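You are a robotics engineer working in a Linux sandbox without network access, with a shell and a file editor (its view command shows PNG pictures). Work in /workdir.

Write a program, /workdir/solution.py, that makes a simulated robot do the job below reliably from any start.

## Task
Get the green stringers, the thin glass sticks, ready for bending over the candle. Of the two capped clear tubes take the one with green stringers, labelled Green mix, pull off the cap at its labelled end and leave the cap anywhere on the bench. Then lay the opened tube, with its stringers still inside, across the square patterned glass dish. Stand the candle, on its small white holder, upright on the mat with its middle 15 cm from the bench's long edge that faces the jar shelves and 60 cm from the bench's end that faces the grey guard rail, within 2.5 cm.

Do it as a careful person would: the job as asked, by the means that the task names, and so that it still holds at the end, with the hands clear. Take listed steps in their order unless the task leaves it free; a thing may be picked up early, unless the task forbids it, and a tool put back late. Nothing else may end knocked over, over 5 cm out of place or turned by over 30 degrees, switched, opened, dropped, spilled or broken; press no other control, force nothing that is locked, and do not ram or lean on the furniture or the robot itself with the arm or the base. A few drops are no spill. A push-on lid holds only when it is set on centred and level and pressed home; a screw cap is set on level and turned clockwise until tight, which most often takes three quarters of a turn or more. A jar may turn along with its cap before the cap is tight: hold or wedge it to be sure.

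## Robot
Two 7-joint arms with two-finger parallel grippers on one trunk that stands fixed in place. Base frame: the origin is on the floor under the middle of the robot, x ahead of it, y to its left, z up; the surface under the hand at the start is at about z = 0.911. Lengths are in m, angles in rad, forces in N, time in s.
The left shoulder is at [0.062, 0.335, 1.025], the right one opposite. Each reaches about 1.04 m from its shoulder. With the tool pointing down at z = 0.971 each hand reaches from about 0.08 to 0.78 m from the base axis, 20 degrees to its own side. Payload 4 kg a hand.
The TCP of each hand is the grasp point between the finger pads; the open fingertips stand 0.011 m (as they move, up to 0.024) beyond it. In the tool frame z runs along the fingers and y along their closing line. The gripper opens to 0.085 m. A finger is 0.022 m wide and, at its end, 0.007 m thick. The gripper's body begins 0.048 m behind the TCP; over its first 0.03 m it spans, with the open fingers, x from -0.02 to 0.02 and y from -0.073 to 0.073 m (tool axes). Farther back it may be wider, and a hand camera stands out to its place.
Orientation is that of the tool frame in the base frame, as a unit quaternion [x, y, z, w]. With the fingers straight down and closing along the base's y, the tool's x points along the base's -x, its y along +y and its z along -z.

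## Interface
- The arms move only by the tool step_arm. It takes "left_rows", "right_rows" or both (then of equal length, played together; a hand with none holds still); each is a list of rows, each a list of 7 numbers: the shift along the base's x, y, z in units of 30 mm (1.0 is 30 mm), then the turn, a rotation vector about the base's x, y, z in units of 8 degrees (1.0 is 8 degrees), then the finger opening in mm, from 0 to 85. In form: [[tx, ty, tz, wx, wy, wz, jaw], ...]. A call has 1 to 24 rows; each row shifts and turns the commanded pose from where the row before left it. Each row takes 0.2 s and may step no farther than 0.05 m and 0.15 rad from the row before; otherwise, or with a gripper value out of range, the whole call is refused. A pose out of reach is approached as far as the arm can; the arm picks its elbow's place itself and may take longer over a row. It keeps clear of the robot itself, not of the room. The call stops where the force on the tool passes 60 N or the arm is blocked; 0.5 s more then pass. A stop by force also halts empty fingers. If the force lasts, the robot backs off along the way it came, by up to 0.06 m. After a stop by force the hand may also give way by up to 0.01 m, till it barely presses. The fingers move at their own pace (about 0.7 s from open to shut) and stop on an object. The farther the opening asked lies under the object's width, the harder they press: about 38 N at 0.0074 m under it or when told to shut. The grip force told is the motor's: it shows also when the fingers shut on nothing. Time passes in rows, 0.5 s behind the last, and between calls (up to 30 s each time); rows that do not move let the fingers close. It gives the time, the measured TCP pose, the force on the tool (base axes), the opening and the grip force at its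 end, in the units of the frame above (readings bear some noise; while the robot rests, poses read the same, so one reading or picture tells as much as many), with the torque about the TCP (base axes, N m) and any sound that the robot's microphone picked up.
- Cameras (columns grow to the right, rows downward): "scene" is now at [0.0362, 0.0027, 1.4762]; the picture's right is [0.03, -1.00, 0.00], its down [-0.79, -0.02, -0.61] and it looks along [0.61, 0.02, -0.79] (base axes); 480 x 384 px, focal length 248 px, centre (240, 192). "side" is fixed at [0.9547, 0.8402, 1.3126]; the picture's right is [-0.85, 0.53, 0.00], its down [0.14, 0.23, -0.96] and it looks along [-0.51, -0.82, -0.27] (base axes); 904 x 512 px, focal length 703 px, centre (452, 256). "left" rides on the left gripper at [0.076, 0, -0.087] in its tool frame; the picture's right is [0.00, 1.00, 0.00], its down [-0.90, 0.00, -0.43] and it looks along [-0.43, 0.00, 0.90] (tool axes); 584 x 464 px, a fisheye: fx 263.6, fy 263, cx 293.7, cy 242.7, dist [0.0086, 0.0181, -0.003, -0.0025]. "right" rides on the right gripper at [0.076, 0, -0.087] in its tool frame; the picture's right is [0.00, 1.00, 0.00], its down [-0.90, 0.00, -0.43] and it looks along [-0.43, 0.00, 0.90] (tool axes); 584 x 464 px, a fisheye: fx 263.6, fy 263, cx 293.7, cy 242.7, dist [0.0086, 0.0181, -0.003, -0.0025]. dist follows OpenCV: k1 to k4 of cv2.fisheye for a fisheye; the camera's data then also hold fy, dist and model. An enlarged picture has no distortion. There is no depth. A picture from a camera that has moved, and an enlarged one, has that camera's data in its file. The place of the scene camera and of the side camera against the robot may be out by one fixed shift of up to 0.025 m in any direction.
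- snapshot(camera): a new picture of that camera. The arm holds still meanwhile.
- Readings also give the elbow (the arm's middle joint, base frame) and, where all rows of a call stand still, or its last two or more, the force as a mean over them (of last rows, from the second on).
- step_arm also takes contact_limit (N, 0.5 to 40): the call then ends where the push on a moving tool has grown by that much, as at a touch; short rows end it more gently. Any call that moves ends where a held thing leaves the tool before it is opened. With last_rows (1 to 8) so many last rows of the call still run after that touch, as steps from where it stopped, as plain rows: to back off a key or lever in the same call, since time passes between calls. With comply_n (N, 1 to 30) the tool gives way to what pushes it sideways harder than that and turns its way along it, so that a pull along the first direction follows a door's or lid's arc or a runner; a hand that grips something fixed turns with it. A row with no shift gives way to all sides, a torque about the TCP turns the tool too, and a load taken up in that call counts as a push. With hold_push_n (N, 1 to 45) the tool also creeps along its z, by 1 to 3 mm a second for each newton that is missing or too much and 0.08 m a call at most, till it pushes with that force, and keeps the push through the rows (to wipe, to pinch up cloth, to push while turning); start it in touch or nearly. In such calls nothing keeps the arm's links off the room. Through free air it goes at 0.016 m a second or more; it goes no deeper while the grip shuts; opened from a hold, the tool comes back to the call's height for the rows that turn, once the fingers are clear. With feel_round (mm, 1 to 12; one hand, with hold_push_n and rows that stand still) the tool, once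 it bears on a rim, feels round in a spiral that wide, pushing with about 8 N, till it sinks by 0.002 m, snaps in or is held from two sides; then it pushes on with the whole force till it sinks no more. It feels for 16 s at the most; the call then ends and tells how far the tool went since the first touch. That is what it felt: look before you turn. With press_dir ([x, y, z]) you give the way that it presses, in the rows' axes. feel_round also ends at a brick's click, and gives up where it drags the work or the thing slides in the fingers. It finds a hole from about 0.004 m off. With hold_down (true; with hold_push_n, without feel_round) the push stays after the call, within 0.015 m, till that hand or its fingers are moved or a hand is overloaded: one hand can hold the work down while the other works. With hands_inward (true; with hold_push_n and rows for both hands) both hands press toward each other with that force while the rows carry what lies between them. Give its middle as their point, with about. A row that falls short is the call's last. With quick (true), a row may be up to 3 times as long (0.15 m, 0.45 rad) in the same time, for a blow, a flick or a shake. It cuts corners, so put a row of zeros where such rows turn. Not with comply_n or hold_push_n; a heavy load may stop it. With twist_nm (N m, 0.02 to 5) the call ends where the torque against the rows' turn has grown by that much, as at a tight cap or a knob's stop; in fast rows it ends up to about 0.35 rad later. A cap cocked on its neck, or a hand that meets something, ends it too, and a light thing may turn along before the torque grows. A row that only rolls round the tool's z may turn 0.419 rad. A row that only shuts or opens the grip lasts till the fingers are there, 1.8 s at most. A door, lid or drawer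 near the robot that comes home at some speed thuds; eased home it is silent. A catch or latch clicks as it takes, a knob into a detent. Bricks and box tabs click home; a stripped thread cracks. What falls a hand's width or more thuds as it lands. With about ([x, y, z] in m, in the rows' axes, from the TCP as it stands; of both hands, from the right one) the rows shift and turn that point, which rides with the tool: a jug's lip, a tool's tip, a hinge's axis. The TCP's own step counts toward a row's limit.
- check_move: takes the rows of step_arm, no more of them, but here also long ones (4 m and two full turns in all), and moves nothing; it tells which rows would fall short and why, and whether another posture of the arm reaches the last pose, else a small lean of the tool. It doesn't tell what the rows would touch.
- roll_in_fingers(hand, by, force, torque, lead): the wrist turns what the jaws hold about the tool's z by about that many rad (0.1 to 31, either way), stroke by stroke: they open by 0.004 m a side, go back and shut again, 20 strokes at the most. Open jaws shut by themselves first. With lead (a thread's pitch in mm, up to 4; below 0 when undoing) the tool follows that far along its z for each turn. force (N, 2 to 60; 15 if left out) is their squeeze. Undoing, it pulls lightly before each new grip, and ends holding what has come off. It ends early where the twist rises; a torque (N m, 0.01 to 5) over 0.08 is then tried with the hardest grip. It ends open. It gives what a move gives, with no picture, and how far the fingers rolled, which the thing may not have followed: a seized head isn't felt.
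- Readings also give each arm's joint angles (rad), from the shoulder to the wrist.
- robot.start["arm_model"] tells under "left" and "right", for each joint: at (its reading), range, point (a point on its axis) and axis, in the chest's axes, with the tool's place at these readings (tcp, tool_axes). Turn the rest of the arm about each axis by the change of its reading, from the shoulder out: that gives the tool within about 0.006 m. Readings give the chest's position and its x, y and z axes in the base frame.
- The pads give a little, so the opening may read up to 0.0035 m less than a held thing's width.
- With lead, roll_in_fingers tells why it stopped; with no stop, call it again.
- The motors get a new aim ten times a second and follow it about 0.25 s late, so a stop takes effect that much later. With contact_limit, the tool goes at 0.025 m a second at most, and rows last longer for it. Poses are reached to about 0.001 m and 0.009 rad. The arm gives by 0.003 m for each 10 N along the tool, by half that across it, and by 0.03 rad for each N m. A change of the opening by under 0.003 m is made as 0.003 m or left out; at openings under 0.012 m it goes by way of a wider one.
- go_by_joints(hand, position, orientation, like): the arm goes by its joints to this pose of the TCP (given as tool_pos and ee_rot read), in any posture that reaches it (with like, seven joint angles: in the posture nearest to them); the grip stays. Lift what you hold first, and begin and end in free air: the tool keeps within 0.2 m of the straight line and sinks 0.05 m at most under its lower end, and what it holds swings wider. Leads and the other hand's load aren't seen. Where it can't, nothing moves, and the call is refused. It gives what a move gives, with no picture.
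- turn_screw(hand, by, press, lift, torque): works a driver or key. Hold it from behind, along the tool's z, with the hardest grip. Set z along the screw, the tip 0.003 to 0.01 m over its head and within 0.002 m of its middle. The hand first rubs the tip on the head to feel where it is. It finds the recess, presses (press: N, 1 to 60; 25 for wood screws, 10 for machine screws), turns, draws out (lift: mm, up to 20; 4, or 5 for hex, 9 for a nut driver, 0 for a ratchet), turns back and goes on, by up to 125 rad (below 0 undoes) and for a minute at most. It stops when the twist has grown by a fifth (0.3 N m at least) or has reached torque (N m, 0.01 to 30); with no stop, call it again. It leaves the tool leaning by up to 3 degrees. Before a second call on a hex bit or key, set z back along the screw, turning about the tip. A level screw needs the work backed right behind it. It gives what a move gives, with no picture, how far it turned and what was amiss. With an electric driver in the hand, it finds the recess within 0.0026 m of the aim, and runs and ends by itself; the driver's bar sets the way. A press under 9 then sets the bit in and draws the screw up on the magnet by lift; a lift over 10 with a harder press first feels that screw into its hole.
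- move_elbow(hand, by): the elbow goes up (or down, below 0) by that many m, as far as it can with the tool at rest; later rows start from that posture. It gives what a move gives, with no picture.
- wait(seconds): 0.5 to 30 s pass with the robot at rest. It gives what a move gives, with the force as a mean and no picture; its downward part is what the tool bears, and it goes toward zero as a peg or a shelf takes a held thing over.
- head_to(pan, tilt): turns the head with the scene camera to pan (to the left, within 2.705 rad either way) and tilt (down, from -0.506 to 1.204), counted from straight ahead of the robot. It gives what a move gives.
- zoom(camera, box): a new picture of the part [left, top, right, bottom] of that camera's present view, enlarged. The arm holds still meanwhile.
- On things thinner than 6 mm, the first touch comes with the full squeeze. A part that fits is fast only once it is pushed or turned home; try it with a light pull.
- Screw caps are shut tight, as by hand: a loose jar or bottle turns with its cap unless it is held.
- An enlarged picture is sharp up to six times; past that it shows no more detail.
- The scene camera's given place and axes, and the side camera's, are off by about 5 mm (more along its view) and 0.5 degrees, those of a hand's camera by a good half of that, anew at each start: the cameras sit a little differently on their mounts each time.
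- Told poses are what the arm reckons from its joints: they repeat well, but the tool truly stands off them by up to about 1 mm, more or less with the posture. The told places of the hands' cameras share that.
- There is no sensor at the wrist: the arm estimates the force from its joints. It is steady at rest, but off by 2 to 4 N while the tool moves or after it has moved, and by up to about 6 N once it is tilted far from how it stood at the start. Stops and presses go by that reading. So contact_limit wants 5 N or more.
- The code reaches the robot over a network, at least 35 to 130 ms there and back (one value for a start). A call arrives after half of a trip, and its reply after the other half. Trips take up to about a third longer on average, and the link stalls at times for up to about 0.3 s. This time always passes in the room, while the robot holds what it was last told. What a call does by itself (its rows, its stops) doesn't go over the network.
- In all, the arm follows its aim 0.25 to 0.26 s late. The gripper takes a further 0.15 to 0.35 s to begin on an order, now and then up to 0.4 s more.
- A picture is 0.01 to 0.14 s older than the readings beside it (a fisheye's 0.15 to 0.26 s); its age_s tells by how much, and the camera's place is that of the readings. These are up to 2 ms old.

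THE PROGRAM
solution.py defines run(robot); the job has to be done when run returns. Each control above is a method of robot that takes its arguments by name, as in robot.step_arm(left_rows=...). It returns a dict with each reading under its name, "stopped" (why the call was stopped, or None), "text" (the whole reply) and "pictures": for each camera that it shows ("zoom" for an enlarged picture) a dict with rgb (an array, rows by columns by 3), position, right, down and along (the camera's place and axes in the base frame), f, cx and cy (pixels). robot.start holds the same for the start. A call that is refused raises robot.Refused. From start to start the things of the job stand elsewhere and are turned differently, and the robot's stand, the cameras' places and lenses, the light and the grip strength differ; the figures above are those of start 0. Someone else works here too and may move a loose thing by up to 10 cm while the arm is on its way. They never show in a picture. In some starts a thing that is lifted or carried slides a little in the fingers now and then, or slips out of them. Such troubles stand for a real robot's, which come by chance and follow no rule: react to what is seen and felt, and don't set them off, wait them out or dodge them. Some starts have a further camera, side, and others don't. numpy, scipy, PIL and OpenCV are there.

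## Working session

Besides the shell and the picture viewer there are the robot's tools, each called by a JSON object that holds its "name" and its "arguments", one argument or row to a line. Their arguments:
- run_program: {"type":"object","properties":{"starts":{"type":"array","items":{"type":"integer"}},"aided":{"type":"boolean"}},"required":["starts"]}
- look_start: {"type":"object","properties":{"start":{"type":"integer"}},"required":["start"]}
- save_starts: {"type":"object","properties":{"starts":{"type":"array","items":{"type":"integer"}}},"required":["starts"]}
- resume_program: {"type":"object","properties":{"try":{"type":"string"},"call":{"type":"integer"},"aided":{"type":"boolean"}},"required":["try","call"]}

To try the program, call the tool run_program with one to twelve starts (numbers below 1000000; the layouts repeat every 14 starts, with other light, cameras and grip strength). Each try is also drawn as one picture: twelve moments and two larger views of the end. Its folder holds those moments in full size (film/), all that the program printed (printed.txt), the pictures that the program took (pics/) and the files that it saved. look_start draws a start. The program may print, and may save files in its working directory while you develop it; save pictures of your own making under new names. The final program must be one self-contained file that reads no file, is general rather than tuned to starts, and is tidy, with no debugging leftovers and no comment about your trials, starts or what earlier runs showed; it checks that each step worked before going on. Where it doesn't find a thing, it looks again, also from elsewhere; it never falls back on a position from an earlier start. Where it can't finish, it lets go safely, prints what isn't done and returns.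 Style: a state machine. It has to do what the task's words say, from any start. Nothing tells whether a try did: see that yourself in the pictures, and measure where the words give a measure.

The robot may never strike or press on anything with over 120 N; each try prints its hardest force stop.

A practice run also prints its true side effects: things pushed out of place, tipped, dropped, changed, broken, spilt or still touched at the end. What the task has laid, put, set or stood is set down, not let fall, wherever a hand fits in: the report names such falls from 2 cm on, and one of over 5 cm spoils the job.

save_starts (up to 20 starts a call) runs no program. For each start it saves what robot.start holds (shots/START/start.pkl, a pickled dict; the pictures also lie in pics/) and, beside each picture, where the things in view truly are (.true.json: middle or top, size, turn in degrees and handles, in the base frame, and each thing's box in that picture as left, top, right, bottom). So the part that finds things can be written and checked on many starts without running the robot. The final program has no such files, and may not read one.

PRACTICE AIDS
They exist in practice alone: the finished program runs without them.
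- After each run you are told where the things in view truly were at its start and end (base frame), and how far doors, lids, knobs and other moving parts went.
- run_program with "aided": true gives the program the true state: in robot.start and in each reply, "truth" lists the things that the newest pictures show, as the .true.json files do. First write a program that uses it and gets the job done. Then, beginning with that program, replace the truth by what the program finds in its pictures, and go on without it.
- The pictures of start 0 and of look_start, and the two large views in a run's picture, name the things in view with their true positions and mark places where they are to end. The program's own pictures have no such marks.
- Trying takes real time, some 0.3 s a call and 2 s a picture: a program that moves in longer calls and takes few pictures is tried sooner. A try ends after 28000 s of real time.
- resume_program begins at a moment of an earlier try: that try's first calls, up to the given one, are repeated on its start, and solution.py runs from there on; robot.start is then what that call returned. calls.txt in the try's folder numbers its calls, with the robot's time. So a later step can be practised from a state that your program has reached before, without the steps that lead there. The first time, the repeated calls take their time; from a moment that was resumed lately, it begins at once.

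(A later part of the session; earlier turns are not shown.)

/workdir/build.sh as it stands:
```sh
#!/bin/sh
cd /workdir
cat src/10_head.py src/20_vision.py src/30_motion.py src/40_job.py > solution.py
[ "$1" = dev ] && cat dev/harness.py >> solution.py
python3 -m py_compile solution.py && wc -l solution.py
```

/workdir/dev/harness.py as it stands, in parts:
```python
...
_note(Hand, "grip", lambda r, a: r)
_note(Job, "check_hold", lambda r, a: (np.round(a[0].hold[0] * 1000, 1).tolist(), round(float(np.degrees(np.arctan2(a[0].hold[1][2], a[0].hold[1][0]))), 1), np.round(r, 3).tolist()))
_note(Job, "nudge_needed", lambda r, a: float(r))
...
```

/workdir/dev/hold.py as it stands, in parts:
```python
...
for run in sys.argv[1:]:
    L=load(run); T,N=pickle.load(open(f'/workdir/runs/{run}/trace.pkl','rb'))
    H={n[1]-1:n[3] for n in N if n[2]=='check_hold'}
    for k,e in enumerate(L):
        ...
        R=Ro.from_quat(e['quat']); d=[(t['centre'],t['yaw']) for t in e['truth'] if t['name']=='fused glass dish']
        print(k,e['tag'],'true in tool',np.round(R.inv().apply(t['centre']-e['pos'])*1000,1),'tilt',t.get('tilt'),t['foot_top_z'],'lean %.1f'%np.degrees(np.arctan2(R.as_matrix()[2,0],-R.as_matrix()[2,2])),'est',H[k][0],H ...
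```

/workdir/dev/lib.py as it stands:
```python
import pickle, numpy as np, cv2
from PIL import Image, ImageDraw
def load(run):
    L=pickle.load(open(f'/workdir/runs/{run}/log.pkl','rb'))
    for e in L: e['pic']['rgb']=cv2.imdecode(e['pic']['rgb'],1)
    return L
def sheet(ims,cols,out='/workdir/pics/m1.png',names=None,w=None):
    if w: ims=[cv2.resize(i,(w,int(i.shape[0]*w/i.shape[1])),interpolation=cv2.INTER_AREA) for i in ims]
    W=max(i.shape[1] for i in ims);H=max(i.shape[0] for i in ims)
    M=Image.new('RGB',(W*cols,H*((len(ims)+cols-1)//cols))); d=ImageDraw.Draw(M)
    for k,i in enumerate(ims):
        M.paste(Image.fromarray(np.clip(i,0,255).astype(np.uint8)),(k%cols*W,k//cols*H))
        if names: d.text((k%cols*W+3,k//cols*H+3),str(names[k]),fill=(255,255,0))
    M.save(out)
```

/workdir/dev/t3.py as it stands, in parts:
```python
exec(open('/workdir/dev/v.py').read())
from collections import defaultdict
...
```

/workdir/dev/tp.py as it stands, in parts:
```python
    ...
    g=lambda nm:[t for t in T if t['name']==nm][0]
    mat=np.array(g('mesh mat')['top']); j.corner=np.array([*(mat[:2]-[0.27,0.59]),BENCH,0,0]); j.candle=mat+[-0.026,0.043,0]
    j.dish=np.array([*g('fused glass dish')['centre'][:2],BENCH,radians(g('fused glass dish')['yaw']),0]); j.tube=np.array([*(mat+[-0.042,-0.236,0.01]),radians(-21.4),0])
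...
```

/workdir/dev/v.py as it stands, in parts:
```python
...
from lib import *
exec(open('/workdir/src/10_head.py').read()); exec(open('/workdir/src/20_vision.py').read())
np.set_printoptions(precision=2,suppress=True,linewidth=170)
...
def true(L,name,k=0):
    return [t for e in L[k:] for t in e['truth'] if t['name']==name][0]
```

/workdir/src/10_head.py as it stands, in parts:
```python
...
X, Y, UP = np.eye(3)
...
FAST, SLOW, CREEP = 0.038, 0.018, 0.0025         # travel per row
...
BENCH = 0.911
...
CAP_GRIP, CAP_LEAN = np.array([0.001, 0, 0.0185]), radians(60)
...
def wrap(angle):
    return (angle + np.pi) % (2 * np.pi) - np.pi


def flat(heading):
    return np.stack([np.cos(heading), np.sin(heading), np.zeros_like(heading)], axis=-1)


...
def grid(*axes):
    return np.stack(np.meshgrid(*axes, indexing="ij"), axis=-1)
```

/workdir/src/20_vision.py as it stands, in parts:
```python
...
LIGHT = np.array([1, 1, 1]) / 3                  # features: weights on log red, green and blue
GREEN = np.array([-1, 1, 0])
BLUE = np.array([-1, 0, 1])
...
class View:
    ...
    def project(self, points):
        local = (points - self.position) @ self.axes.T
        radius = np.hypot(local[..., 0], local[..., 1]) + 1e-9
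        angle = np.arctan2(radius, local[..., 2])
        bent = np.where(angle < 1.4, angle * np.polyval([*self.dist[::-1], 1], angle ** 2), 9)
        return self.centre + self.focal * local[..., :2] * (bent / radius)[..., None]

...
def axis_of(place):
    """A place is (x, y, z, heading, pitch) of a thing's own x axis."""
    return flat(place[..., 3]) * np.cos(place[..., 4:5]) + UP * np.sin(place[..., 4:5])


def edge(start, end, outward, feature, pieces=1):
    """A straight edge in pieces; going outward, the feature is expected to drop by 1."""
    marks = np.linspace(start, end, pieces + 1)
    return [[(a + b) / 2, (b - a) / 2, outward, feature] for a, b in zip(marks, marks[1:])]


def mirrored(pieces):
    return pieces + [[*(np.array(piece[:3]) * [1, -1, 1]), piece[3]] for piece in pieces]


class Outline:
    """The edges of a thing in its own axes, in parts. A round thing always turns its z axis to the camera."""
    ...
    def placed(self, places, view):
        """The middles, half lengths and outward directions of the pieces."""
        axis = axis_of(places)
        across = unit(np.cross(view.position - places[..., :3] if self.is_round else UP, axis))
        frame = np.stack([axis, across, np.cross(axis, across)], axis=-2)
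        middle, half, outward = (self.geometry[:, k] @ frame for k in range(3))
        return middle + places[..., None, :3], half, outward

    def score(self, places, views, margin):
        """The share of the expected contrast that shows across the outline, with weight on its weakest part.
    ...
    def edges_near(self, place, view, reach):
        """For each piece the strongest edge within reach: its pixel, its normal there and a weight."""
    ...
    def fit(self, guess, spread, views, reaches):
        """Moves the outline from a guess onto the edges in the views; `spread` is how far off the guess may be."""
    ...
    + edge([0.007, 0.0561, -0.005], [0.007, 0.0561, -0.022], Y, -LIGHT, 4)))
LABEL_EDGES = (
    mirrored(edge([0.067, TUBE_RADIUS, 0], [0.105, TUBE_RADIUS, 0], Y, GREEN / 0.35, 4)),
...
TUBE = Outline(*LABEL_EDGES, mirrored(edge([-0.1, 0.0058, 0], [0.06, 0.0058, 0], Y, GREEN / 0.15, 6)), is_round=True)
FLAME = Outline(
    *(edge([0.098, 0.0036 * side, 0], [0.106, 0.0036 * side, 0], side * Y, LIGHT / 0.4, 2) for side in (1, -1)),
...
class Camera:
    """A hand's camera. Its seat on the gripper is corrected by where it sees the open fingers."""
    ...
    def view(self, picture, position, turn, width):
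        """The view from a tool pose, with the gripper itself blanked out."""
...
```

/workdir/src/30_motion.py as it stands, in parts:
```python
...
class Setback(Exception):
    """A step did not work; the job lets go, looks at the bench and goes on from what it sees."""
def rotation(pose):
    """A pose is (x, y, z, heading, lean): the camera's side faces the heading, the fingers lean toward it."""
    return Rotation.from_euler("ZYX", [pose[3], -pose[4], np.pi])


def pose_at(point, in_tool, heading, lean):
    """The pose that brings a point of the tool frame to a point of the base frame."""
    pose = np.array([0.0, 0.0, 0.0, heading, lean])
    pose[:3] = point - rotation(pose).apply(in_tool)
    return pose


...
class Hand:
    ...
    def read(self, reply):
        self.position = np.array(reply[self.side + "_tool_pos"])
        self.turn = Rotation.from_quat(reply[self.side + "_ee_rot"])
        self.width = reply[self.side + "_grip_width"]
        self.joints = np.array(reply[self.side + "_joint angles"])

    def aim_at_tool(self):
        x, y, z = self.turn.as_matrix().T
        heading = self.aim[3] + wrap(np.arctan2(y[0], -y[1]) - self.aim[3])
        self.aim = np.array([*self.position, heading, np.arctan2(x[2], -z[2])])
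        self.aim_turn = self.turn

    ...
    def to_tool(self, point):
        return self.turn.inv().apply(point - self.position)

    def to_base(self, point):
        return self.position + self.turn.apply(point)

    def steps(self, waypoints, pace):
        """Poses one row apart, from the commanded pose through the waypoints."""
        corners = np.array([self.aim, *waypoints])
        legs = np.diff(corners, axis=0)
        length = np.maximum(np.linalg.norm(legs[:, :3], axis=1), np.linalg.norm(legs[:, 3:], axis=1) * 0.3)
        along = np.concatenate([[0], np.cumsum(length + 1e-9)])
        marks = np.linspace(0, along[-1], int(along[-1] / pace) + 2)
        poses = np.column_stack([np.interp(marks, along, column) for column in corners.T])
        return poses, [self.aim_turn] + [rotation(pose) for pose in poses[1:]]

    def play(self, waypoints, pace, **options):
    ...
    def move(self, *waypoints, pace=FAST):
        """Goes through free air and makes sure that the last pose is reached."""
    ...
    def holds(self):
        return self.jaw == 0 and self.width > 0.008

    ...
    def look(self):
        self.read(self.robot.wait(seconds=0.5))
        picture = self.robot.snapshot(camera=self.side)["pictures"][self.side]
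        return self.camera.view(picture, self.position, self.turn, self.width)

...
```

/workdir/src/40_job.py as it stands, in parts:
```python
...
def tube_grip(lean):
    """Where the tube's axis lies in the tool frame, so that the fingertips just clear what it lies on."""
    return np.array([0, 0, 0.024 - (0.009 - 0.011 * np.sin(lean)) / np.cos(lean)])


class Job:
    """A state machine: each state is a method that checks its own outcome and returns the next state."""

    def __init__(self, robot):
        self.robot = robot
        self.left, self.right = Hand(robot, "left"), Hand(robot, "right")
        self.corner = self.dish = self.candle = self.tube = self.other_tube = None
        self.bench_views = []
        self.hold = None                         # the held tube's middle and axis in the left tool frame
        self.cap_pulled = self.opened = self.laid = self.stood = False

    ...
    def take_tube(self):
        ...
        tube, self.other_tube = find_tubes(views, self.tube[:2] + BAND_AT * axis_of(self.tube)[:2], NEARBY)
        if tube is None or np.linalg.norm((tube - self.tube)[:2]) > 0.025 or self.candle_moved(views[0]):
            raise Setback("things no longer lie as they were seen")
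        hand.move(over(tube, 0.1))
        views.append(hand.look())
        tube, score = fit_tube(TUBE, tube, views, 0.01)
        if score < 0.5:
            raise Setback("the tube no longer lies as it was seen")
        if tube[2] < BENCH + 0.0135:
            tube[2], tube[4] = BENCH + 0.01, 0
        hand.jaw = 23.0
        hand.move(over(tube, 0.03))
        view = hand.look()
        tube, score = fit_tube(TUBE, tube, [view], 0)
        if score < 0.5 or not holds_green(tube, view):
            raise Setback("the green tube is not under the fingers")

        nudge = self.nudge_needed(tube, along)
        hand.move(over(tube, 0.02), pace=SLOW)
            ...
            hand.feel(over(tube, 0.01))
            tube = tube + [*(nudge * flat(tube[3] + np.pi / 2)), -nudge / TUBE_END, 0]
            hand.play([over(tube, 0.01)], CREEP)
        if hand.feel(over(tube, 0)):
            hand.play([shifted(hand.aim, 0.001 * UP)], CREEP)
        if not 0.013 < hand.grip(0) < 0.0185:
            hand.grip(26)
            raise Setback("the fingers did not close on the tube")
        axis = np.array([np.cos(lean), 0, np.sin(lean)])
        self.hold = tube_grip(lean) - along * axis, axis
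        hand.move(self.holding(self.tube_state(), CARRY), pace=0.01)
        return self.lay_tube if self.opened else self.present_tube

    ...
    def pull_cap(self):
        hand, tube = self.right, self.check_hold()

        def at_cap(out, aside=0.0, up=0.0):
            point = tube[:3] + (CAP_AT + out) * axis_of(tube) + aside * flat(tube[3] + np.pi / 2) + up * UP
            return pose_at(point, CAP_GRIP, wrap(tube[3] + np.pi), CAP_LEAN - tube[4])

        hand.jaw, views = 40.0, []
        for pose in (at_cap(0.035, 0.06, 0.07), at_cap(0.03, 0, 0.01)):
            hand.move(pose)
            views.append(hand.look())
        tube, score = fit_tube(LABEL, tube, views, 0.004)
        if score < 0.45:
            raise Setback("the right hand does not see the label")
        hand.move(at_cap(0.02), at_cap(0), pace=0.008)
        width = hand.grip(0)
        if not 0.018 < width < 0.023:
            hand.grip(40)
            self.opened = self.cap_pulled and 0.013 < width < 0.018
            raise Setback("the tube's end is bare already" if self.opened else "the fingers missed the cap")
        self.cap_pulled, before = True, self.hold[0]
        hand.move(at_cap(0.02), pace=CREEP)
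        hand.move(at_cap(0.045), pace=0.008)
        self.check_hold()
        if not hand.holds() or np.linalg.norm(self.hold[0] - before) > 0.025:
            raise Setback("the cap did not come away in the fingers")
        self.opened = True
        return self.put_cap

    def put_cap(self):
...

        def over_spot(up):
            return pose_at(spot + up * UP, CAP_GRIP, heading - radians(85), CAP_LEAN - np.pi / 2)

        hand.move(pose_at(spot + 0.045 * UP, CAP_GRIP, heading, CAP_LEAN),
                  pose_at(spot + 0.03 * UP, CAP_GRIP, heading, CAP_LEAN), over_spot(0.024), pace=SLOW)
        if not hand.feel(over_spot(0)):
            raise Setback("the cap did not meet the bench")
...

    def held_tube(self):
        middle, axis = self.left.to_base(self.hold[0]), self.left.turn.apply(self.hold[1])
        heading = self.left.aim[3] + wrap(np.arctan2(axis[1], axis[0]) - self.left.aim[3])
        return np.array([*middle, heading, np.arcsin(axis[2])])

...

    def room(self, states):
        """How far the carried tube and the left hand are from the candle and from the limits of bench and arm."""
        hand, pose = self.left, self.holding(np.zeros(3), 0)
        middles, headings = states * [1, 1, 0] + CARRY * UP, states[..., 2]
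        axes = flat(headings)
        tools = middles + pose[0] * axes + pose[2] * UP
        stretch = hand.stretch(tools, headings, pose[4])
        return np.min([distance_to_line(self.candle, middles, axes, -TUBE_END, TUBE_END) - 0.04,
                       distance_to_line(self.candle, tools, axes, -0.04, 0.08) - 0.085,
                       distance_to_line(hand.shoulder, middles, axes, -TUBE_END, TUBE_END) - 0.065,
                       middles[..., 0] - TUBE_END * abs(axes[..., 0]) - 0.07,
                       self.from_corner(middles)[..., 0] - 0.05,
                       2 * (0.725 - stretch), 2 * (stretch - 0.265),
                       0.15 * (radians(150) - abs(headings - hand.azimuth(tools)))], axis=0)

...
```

```bash
cd /workdir && cat >> dev/v.py <<'EOF'
def nviews(run):
    L=load(run)
    for e in L:
        c=Camera.__new__(Camera); c.seat,c.axes=e['seat'],e['axes']
        e['turn']=Rotation.from_quat(e['quat']); e['view']=c.view(e['pic'],e['pos'],e['turn'],e['width'])
    return L
def true_tube(e,near):
    t=min([t for t in e['truth'] if t['name']=='stringer tube'],key=lambda t:np.linalg.norm(np.array(t['centre'])-near))
    return t
EOF
cat > dev/t4.py <<'EOF'
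exec(open('/workdir/dev/v.py').read())
NEW=['011_start0','011_start3','012_start8','012_start9','012_start10']
for run in NEW:
    L=nviews(run); mat=np.array(true(L,'mesh mat')['top']); G=np.array([*(mat+[-0.042,-0.236,0.010]),radians(-21.4),0])
    print(run, 'seat',L[0]['seat']*1000,L[5]['seat']*1000)
    for k in (1,5,6,7):
        v=L[k]['view']
        p=TUBE.fit(G,[0.01,0.01,0,0.05,0],[v],(0.005,0.003))
        px,nm,w=TUBE.edges_near(p,v,0.003); m,h,o=TUBE.placed(p,v)
        # signed outward residual in mm
        a=v.project(m); b=v.project(m+0.001*o); r=((px-a)*nm).sum(1)/((b-a)*nm).sum(1)
        r=np.where(w>0.3,r,np.nan); parts=np.split(r,TUBE.cuts)
        q=TUBE.fit(G,[0.01,0.01,0.01,0.05,0.05],[v],(0.005,0.003))
        print(' ',k,'d=%.2f'%np.linalg.norm(v.position-G[:3]-0.1*axis_of(G)),'band %.2f white %.2f'%(np.nanmean(parts[0]),np.nanmean(parts[1])),'marks',np.nanmean(parts[2].reshape(2,3),0),'str %.2f'%np.nanmean(parts[3]),'xy',(p-G)[:2]*1000,'free z,pitch %.1f %.1f'%((q[2]-G[2])*1000,np.degrees(q[4])))
EOF
python3 dev/t4.py 2>&1 | grep -v Warn
```

```text
  print(' ',k,'d=%.2f'%np.linalg.norm(v.position-G[:3]-0.1*axis_of(G)),'band %.2f white %.2f'%(np.nanmean(parts[0]),np.nanmean(parts[1])),'marks',np.nanmean(parts[2].reshape(2,3),0),'str %.2f'%np.nanmean(parts[3]),'xy',(p-G)[:2]*1000,'free z,pitch %.1f %.1f'%((q[2]-G[2])*1000,np.degrees(q[4])))
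011_start0 seat [ 77.46   0.47 -90.69] [ 73.52   1.39 -82.62]
  1 d=0.36 band -0.18 white 0.71 marks [-0.35 -0.04 -0.05] str 0.07 xy [1.2  2.48] free z,pitch 1.1 0.0
  5 d=0.34 band 0.69 white 1.27 marks [ 0.46 -0.04  0.32] str 0.17 xy [ 0.69 -0.72] free z,pitch 10.8 -1.2
  6 d=0.23 band 0.21 white 0.67 marks [ 0.26 -0.09  0.13] str -0.35 xy [-0.25  0.38] free z,pitch 5.2 -0.9
  7 d=0.16 band 0.14 white 0.70 marks [ 0.26 -0.46   nan] str -0.50 xy [-0.99 -0.02] free z,pitch 1.2 1.2
011_start3 seat [ 75.64   2.28 -89.26] [ 79.54   1.91 -90.09]
  1 d=0.36 band -0.40 white 0.86 marks [-0.59  0.35  0.14] str 0.19 xy [2.13 0.18] free z,pitch -0.5 0.9
  5 d=0.35 band 0.63 white 1.29 marks [ 0.43 -0.02  0.62] str 0.15 xy [ 1.04 -1.63] free z,pitch 10.4 -0.9
  6 d=0.24 band 0.08 white 0.95 marks [ 0.88 -0.17  0.81] str 0.18 xy [ 0.54 -0.66] free z,pitch 6.9 -0.8
  7 d=0.18 band 0.16 white 0.82 marks [ 0.46 -0.2   1.32] str 0.15 xy [ 0.82 -0.73] free z,pitch 4.2 -0.3
012_start8 seat [ 75.78  -1.41 -85.7 ] [ 75.7   -1.73 -89.35]
  1 d=0.35 band -0.23 white 0.94 marks [-0.47  0.22  0.01] str 0.20 xy [0.66 0.43] free z,pitch 1.2 0.2
  5 d=0.36 band 0.52 white 0.93 marks [-0.07  0.02  0.35] str 0.33 xy [ 2.2  -3.42] free z,pitch 10.1 -0.8
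  6 d=0.25 band 0.17 white 0.87 marks [0.67 0.08 0.49] str 0.32 xy [ 0.76 -1.48] free z,pitch 8.6 -1.3
  7 d=0.19 band 0.16 white 0.69 marks [ 0.21 -0.04  1.14] str 0.17 xy [ 0.68 -1.32] free z,pitch 4.0 -0.4
012_start9 seat [ 76.17  -1.92 -84.19] [ 76.49  -0.71 -88.2 ]
  1 d=0.35 band -0.31 white 0.98 marks [-0.45  0.23 -0.12] str 0.22 xy [-1.57  0.17] free z,pitch -0.7 0.6
  5 d=0.35 band 0.36 white 0.92 marks [-0.27 -0.14 -0.32] str 0.18 xy [0.35 0.34] free z,pitch 6.9 -1.2
  6 d=0.24 band 0.05 white 0.72 marks [-0.01  0.    0.02] str 0.10 xy [0.21 0.17] free z,pitch 4.5 -0.9
  7 d=0.17 band 0.23 white 0.72 marks [ 0.08 -0.09   nan] str 0.14 xy [-0.57 -0.3 ] free z,pitch 1.9 0.9
012_start10 seat [ 75.41   0.15 -85.01] [ 76.86  -0.7  -90.7 ]
  1 d=0.36 band -0.22 white 0.68 marks [-0.39  0.05 -0.16] str 0.05 xy [1.22 1.37] free z,pitch 0.2 -0.0
  5 d=0.35 band 0.75 white 1.39 marks [-0.11  0.22  0.28] str 0.07 xy [ 0.46 -1.17] free z,pitch 8.4 -0.8
  6 d=0.24 band -0.05 white 1.03 marks [0.26 0.03 0.31] str -0.26 xy [-0.54  0.01] free z,pitch 2.8 -0.3
  7 d=0.18 band 0.06 white 0.85 marks [ 0.33 -0.11  0.28] str 0.41 xy [-0.92 -0.22] free z,pitch 0.1 2.0
```

```bash
cd /workdir && cat > dev/t5.py <<'EOF'
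exec(open('/workdir/dev/v.py').read())
import warnings; warnings.simplefilter('ignore')
NEW=['011_start0','011_start3','012_start3','012_start8','012_start9','012_start10']
for run in NEW:
    L=nviews(run); T,N=pickle.load(open(f'/workdir/runs/{run}/trace.pkl','rb')); print(run)
    for k in [n[1]-1 for n in N if n[2]=='check_hold'][::2]:
        e=L[k]; v=e['view']; t=true_tube(e,e['pos']); x=e['turn'].apply(X)
        pit=np.sign(90-t['tilt'])*np.arcsin(max(t['foot_top_z'][1]-t['foot_top_z'][0]-0.02,0)/0.447)
        G=np.array([*t['centre'],np.arctan2(x[1],x[0]),pit])
        p=TUBE.fit(G,[0.01,0.01,0,0.05,0],[v],(0.005,0.003))
        px,nm,w=TUBE.edges_near(p,v,0.003); m,h,o=TUBE.placed(p,v)
        a=v.project(m); b=v.project(m+0.001*o); r=((px-a)*nm).sum(1)/((b-a)*nm).sum(1)
        r=np.where(w>0.3,r,np.nan); parts=np.split(r,TUBE.cuts)
        q=TUBE.fit(G,[0.01,0.01,0,0.05,0.05],[v],(0.005,0.003))
        print(' ',k,'pit %.1f'%np.degrees(pit),'z in tool %.1f'%(e['turn'].inv().apply(G[:3]-e['pos'])[2]*1000),'band %.2f white %.2f'%(np.nanmean(parts[0]),np.nanmean(parts[1])),'marks',np.nanmean(parts[2].reshape(2,3),0)[:2],'str %.2f'%np.nanmean(parts[3]),'xy',(p-G)[:2]*1000,'pitch err %.1f'%(np.degrees(q[4]-pit)))
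EOF
python3 dev/t5.py
```

```text
011_start0
  8 pit 0.0 z in tool 20.5 band 0.09 white 0.53 marks [ 0.19 -0.99] str -0.53 xy [0.22 0.76] pitch err 1.5
  13 pit -0.6 z in tool 20.2 band 0.04 white -1.08 marks [ 0.21 -0.62] str 0.93 xy [0.04 0.25] pitch err 0.8
  16 pit 0.0 z in tool 20.5 band 0.43 white 0.25 marks [ 0.16 -1.36] str 1.00 xy [0.19 0.3 ] pitch err 1.8
  21 pit 1.5 z in tool 20.6 band 0.05 white 0.60 marks [ 0.26 -1.06] str -0.84 xy [ 0.18 -0.14] pitch err 1.7
011_start3
  20 pit 0.0 z in tool 18.5 band 0.05 white 0.58 marks [ 0.23 -1.04] str -0.28 xy [ 0.33 -0.33] pitch err 1.8
  25 pit -1.2 z in tool 18.6 band -0.06 white -0.36 marks [ 0.24 -0.91] str 1.01 xy [ 0.12 -0.52] pitch err 1.3
  28 pit -1.0 z in tool 18.1 band 0.11 white 0.10 marks [ 0.4  -0.45] str -0.44 xy [ 0.73 -0.26] pitch err 1.0
  33 pit 0.0 z in tool 17.4 band -0.11 white 0.48 marks [ 0.26 -0.71] str -0.96 xy [0.01 0.75] pitch err 1.3
012_start3
  20 pit 0.0 z in tool 23.3 band 0.47 white 0.74 marks [ 0.38 -0.9 ] str 0.07 xy [ 0.56 -0.05] pitch err 2.8
  25 pit 1.8 z in tool 22.9 band 0.07 white -0.73 marks [ 0.19 -0.29] str 0.05 xy [ 0.57 -0.34] pitch err 0.5
  28 pit 7.1 z in tool 22.4 band 0.15 white -0.07 marks [ 0.05 -0.02] str -0.11 xy [0.65 0.77] pitch err 0.1
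  33 pit 4.5 z in tool 21.1 band -0.09 white 0.35 marks [-0.16  0.22] str 0.20 xy [-1.02  1.37] pitch err 0.0
012_start8
  19 pit 0.0 z in tool 19.8 band 0.11 white 0.48 marks [ 0.24 -0.85] str -0.17 xy [-0.01  0.15] pitch err 1.6
  24 pit -1.2 z in tool 21.6 band 0.18 white -0.13 marks [ 0.59 -0.42] str -0.90 xy [ 1.09 -1.6 ] pitch err 1.2
012_start9
  8 pit 0.0 z in tool 20.4 band 0.14 white 0.55 marks [ 0.25 -0.67] str -0.48 xy [-0.36  0.3 ] pitch err 1.5
  13 pit -0.5 z in tool 20.5 band 0.19 white -0.40 marks [ 0.22 -0.44] str 0.96 xy [-0.06 -0.52] pitch err 0.8
  16 pit 3.8 z in tool 19.9 band 0.35 white -0.26 marks [ 0.23 -0.57] str -1.17 xy [ 0.07 -0.36] pitch err 0.9
012_start10
  8 pit 0.0 z in tool 24.1 band 0.10 white 0.67 marks [ 0.4  -0.61] str -0.25 xy [ 0.03 -0.09] pitch err 1.8
  13 pit 0.0 z in tool 24.0 band 0.02 white -1.02 marks [ 0.22 -0.45] str 0.87 xy [-1.02 -1.02] pitch err 0.7
  16 pit 1.7 z in tool 24.3 band 0.24 white 0.18 marks [ 0.19 -0.39] str -0.36 xy [-0.34 -0.09] pitch err 0.7
```

```bash
cd /workdir && python3 - <<'EOF'
import pickle,numpy as np
for run in ('012_start8','012_start9','012_start10','012_start3'):
    C=pickle.load(open(f'runs/{run}/calls.pkl','rb'))
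    J={s:np.array([c['reply'][s+'_joint angles'] for c in C if isinstance(c['reply'],dict) and s+'_joint angles' in c['reply']]) for s in('left','right')}
    print(run,[(c['reply']['right_joint angles'][5],c['reply']['right_joint angles'][3]) for c in C if c['state']=='pull_cap' and 'right_rows' in c['args']])
    for s in J: print('  ',s,J[s][8:].min(0),J[s][8:].max(0))
EOF
cat dev/tp.py
```

```text
012_start8 [(2.054, 0.709), (1.866, 1.047), (1.759, 1.19), (1.759, 1.19), (1.815, 1.108), (1.89, 1.0)]
   left [-0.648  0.194 -0.871  0.641 -0.536  0.56  -0.932] [1.122 0.892 0.262 1.67  0.56  1.923 2.058]
   right [-0.942  0.314 -0.787  0.677 -0.41   1.564  1.271] [-0.211  1.243 -0.208  1.19  -0.113  2.054  2.257]
012_start9 [(2.053, 0.764), (1.878, 1.079), (1.758, 1.223), (1.759, 1.223), (1.813, 1.145), (1.89, 1.035)]
   left [-0.895  0.201 -0.883  0.545 -0.426  0.705 -0.798] [1.087 0.892 0.058 1.951 0.265 1.925 2.058]
   right [-1.415  0.129 -1.353  0.764 -1.204  0.045  0.002] [-0.007  1.098 -0.005  2.342  0.422  2.053  2.555]
012_start10 [(1.998, 0.726), (1.81, 1.077), (1.698, 1.213), (1.696, 1.213), (1.749, 1.138), (1.819, 1.042)]
   left [-0.897  0.197 -0.668  0.721 -0.429  0.815 -0.571] [1.096 0.843 0.272 1.918 0.028 1.923 2.234]
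   right [-0.86   0.134 -0.695  0.726 -1.595  0.649 -0.012] [0.016 1.091 0.164 2.208 0.145 1.998 2.761]
012_start3 [(2.005, 0.75), (1.822, 1.098), (1.716, 1.241), (1.707, 1.248), (1.758, 1.176), (1.822, 1.084)]
   left [-2.208  0.197 -2.349  0.75  -0.538  0.464 -0.904] [1.072 0.773 0.269 2.377 0.538 1.927 2.059]
   right [-0.984  0.094 -0.728  0.745 -1.759  0.737 -0.007] [0.065 1.044 0.278 2.363 0.077 2.005 2.908]
import pickle,time,types,sys,numpy as np
src=''.join(open(f'/workdir/src/{f}.py').read() for f in('10_head','20_vision','30_motion','40_job')); exec(src)
np.set_printoptions(precision=3,suppress=True,linewidth=170)
robot=types.SimpleNamespace(start=pickle.load(open('/workdir/shots/0/start.pkl','rb')))
j=Job(robot); lean=radians(20); j.hold=tube_grip(lean),np.array([np.cos(lean),0,np.sin(lean)])
for h in (j.left,j.right):
    for t in (0,1):
        print(h.side,[round(float(h.stretch(p[:3],p[3],p[4])),3) for p in j.lookouts(h,t)])
import json,glob
for n in range(14):
    T=[t for f in glob.glob(f'/workdir/shots/{n}/pics/*.true.json') for t in (lambda d:d if isinstance(d,list) else d.get('things',d.get('truth')))(json.load(open(f)))]
    g=lambda nm:[t for t in T if t['name']==nm][0]
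    mat=np.array(g('mesh mat')['top']); j.corner=np.array([*(mat[:2]-[0.27,0.59]),BENCH,0,0]); j.candle=mat+[-0.026,0.043,0]
    j.dish=np.array([*g('fused glass dish')['centre'][:2],BENCH,radians(g('fused glass dish')['yaw']),0]); j.tube=np.array([*(mat+[-0.042,-0.236,0.01]),radians(-21.4),0])
    ch=j.choose_tube_grip()
    ends=[]
    st=[j.tube[[0,1,3]]+[0.003,0.008,-0.04]]
    def carry(choose):
        t=time.time(); r=Routes(st[0],j.room); w=r.to(choose(r)); st[0]=w[-1]; ends.append(f'{w[-1]*[1,1,57.3]} n={len(w)} room {j.room(w).min():.3f} cand {distance_to_line(j.candle,w*[1,1,0],flat(w[:,2]),-TUBE_END,TUBE_END).min():.3f} {time.time()-t:.1f}s')
    j.carry=carry; j.present_tube(); carry(j.state_over_dish)
    print(n,ch[0],round(np.degrees(ch[1])),*ends)
```

```bash
cd /workdir && python3 - <<'EOF'
import re
def sub(path,old,new):
    s=open(path).read(); assert s.count(old)==1,(path,old[:60],s.count(old)); open(path,'w').write(s.replace(old,new))
V='src/20_vision.py'; M='src/30_motion.py'; J='src/40_job.py'
s=open(V).read()
a=s.index('LABEL_EDGES = ('); b=s.index('FLAME = Outline(')
s=s[:a]+'''BAND_SIDES = mirrored(edge([0.067, 0.0084, 0], [0.105, 0.0084, 0], Y, GREEN / 0.35, 4))
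WHITE_SIDES = mirrored(edge([0.109, 0.009, 0], [0.188, 0.009, 0], Y, (GREEN + 0.25 * LIGHT) / 0.2, 6))
LABEL_RINGS = mirrored(edge([0.0642, 0.001, 0.0083], [0.0642, 0.006, 0.0063], -X, (GREEN + BLUE) / 0.4)
                       + edge([0.1069, 0.001, 0.0083], [0.1069, 0.006, 0.0063], -X, LIGHT / 0.5)
                       + edge([0.1903, 0.001, 0.0083], [0.1903, 0.006, 0.0063], X, LIGHT / 0.5))
STRINGERS = mirrored(edge([-0.1, 0.0058, 0], [0.06, 0.0058, 0], Y, GREEN / 0.15, 6))
BAND = Outline(BAND_SIDES, LABEL_RINGS, is_round=True)
LABEL = Outline(BAND_SIDES, WHITE_SIDES, LABEL_RINGS, is_round=True)
TUBE = Outline(BAND_SIDES, WHITE_SIDES, LABEL_RINGS, STRINGERS, is_round=True)
'''+s[b:]
open(V,'w').write(s)

sub(M,'''        """Poses one row apart, from the commanded pose through the waypoints."""
        corners = np.array([self.aim, *waypoints])
        legs = np.diff(corners, axis=0)
''','''        """Poses one row apart, from the commanded pose through the waypoints; any sideways tilt fades on the way."""
        corners = np.array([self.aim, *waypoints])
        legs, tilt = np.diff(corners, axis=0), self.aim_turn * rotation(self.aim).inv()
''')
sub(M,'''        marks = np.linspace(0, along[-1], int(along[-1] / pace) + 2)
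        poses = np.column_stack([np.interp(marks, along, column) for column in corners.T])
        return poses, [self.aim_turn] + [rotation(pose) for pose in poses[1:]]
''','''        shares = np.linspace(0, 1, int((along[-1] + 0.3 * tilt.magnitude()) / pace) + 2)
        poses = np.column_stack([np.interp(shares * along[-1], along, column) for column in corners.T])
        return poses, [Rotation.from_rotvec((1 - share) * tilt.as_rotvec()) * rotation(pose)
                       for share, pose in zip(shares, poses)]
''')

sub(J,'''        self.hold = None                         # the held tube's middle and axis in the left tool frame
''','''        self.hold = None                         # how far from its middle, how deep and at what lean the tube is held
''')
sub(J,'''        if tube[2] < BENCH + 0.0135:
            tube[2], tube[4] = BENCH + 0.01, 0
''','''        if tube[2] < BENCH + 0.017:
            tube[2], tube[4] = BENCH + 0.01, 0
        else:
            tube[2] -= 0.003
''')
sub(J,'''        axis = np.array([np.cos(lean), 0, np.sin(lean)])
        self.hold = tube_grip(lean) - along * axis, axis
        hand.move''','''        self.hold = np.array([along, tube_grip(lean)[2], lean])
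        self.hold[:2] = self.hold_of(BAND.fit(self.held_tube(), [0.005, 0.005, 0.003, 0.05, 0], [hand.look()],
                                              (0.005, 0.003)))[:2]
        hand.move''')
sub(J,'at_cap(0.035, 0.06, 0.07)','at_cap(0.035, -0.06, 0.07)')
sub(J,'''not hand.holds() or np.linalg.norm(self.hold[0] - before) > 0.025''','''not hand.holds() or abs(self.hold[0] - before) > 0.025''')
sub(J,'''        def over_spot(up):
            return pose_at(spot + up * UP, CAP_GRIP, heading - radians(85), CAP_LEAN - np.pi / 2)

        hand.move(pose_at(spot + 0.045 * UP, CAP_GRIP, heading, CAP_LEAN),
                  pose_at(spot + 0.03 * UP, CAP_GRIP, heading, CAP_LEAN), over_spot(0.024), pace=SLOW)
''','''        def over_spot(up, turned=1.0):
            return pose_at(spot + up * UP, CAP_GRIP, heading - turned * radians(85), CAP_LEAN - turned * np.pi / 2)

        hand.move(over_spot(0.045, 0.2), over_spot(0.03, 0.35), over_spot(0.027, 0.7), over_spot(0.024), pace=SLOW)
''')
s=open(J).read()
a=s.index('    def held_tube(self):'); b=s.index('    def room(self, states):')
s=s[:a]+'''    def held_tube(self, change=0.0):
        """The place of the held tube, or its places after changes of the hold."""
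        hand, (middle, axis) = self.left, tube_in_tool(self.hold + change)
        axis = hand.turn.apply(axis)
        heading = hand.aim[3] + wrap(np.arctan2(axis[..., 1], axis[..., 0]) - hand.aim[3])
        return np.stack([*hand.to_base(middle).T, heading, np.arcsin(axis[..., 2])], axis=-1)

    def hold_of(self, tube):
        middle, axis = self.left.to_tool(tube[:3]), self.left.turn.inv().apply(axis_of(tube))
        along = -middle[0] / axis[0]
        return np.array([along, middle[2] + along * axis[2], np.arctan2(axis[2], axis[0])])

    def tube_state(self):
        return self.held_tube()[[0, 1, 3]]

    def holding(self, state, height):
        """The left hand's pose that holds the tube level at a state (x, y, heading)."""
        return pose_at(np.array([*state[:2], height]), tube_in_tool(self.hold)[0], state[2], self.hold[2])

    def check_hold(self):
        """Measures how far the tube has slid and tilted in the fingers; returns its place."""
        views = [self.left.look()]
        if not self.left.holds():
            raise Setback("the tube has left the fingers")
        changes = grid(np.linspace(-0.05, 0.05, 51), [0], radians(np.linspace(-15, 15, 31))).reshape(-1, 3)
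        places = self.held_tube(changes)
        scores = BAND.score(places, views, 0.002) - np.linalg.norm(changes * [2, 0, 0.4], axis=1)
        tube = BAND.fit(places[scores.argmax()], [0.005, 0.005, 0, 0.05, 0.1], views, (0.005, 0.003))
        if BAND.score(tube, views, 0.003) > 0.5:
            self.hold = np.where([True, False, True], self.hold_of(tube), self.hold)
        return self.held_tube()

'''+s[b:]
s=s.replace('''class Job:
''','''def tube_in_tool(hold):
    """The middle and the axis of the held tube in the tool frame."""
    axis = flat(hold[..., 2])[..., [0, 2, 1]]
    return hold[..., 1:2] * UP - hold[..., :1] * axis, axis


class Job:
''')
open(J,'w').write(s)
sub('dev/harness.py','''(np.round(a[0].hold[0] * 1000, 1).tolist(), round(float(np.degrees(np.arctan2(a[0].hold[1][2], a[0].hold[1][0]))), 1), np.round(r, 3).tolist())''','''(np.round(a[0].hold[:2] * 1000, 1).tolist(), round(float(np.degrees(a[0].hold[2])), 1), np.round(r, 3).tolist())''')
sub('dev/tp.py',"j.hold=tube_grip(lean),np.array([np.cos(lean),0,np.sin(lean)])","j.hold=np.array([0,tube_grip(lean)[2],lean])")
EOF
cat > dev/t6.py <<'EOF'
import types
exec(open('/workdir/dev/v.py').read()); exec(open('/workdir/src/30_motion.py').read()); exec(open('/workdir/src/40_job.py').read())
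j=Job(types.SimpleNamespace(start=pickle.load(open('/workdir/shots/0/start.pkl','rb'))))
for run in ['011_start0','011_start3','012_start3','012_start8','012_start9','012_start10']:
    L=nviews(run); T,N=pickle.load(open(f'/workdir/runs/{run}/trace.pkl','rb')); out=[]; first=True
    for k in [n[1]-1 for n in N if n[2]=='check_hold']:
        e=L[k]; h=j.left; h.position,h.turn,h.width,h.jaw=e['pos'],e['turn'],e['width'],0; h.aim_at_tool(); h.look=lambda:e['view']
        t=true_tube(e,e['pos'])
        if first:
            j.hold=np.array([0,0.0184,h.aim[4]]); j.hold[:2]=j.hold_of(BAND.fit(j.held_tube(),[0.005,0.005,0.003,0.05,0],[e['view']],(0.005,0.003)))[:2]
            out.append('hold %s true %s\n   '%(j.hold[:2]*1000,h.to_tool(np.array(t['centre']))[[0,2]]*1000)); first=False
        p=j.check_hold(); out.append('%.1f/%d(%.2f)'%(np.degrees(p[4]),90-t['tilt'],BAND.score(p,[e['view']],0.003)))
    print(run,*out)
EOF
python3 dev/t6.py; python3 dev/t4.py 2>&1 | grep free | sed 's/.*free//' | paste - - - -
```

```text
011_start0 hold [-0.38 19.14] true [ 0.24 20.48]
    -0.0/0(0.93) -0.9/-1(0.97) -0.8/-1(0.99) -0.9/-1(0.97) 0.6/0(1.00) 1.5/2(0.99) 1.5/2(0.99)
011_start3 hold [ 0.78 17.97] true [-1.45 18.54]
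    0.1/0(0.97) -1.3/-1(0.99) -1.2/-1(1.00) -1.5/-1(0.99) -1.0/-1(0.95) -1.1/-1(1.00) 0.3/0(0.99)
012_start3 hold [ 2.86 20.7 ] true [-3.37 23.33]
    -0.5/0(0.88) 0.3/1(0.88) 0.1/1(0.91) 0.1/1(0.90) 5.6/6(0.82) 2.3/4(0.89) 2.8/3(0.85) 1.5/2(0.89)
012_start8 hold [ 1.78 19.44] true [-1.73 19.8 ]
    -0.0/0(0.95) -1.4/-1(0.94) -1.5/-1(0.96)
012_start9 hold [-0.52 19.16] true [ 0.81 20.37]
    -0.1/0(0.95) -0.9/0(0.97) -0.9/-1(0.98) -1.0/-1(0.97) 3.5/4(1.00) 1.6/2(0.92)
012_start10 hold [-0.76 22.46] true [ 0.69 24.14]
    -0.2/0(0.96) -1.0/0(0.92) -0.6/0(0.94) -0.6/0(0.94) 1.0/2(0.94) 0.9/2(0.93)
 z,pitch %.1f %.1f'%((q[2]-G[2])*1000,np.degrees(q[4])))	 z,pitch -0.9 0.0	 z,pitch 6.5 -0.7	 z,pitch -0.4 0.1
 z,pitch 1.2 -0.3	 z,pitch -1.5 0.7	 z,pitch 6.6 -0.5	 z,pitch 2.2 0.1
 z,pitch 0.1 0.5	 z,pitch -0.3 0.3	 z,pitch 4.7 -0.2	 z,pitch 3.3 -0.3
 z,pitch -2.2 0.8	 z,pitch -2.0 0.6	 z,pitch 3.1 -0.8	 z,pitch -0.0 -0.1
 z,pitch -0.2 -0.1	 z,pitch -1.6 -0.0	 z,pitch 5.7 -0.5	 z,pitch -0.1 0.2
 z,pitch 0.1 0.1			
```

```bash
cd /workdir && ./build.sh dev
```

```text
1035 solution.py
```

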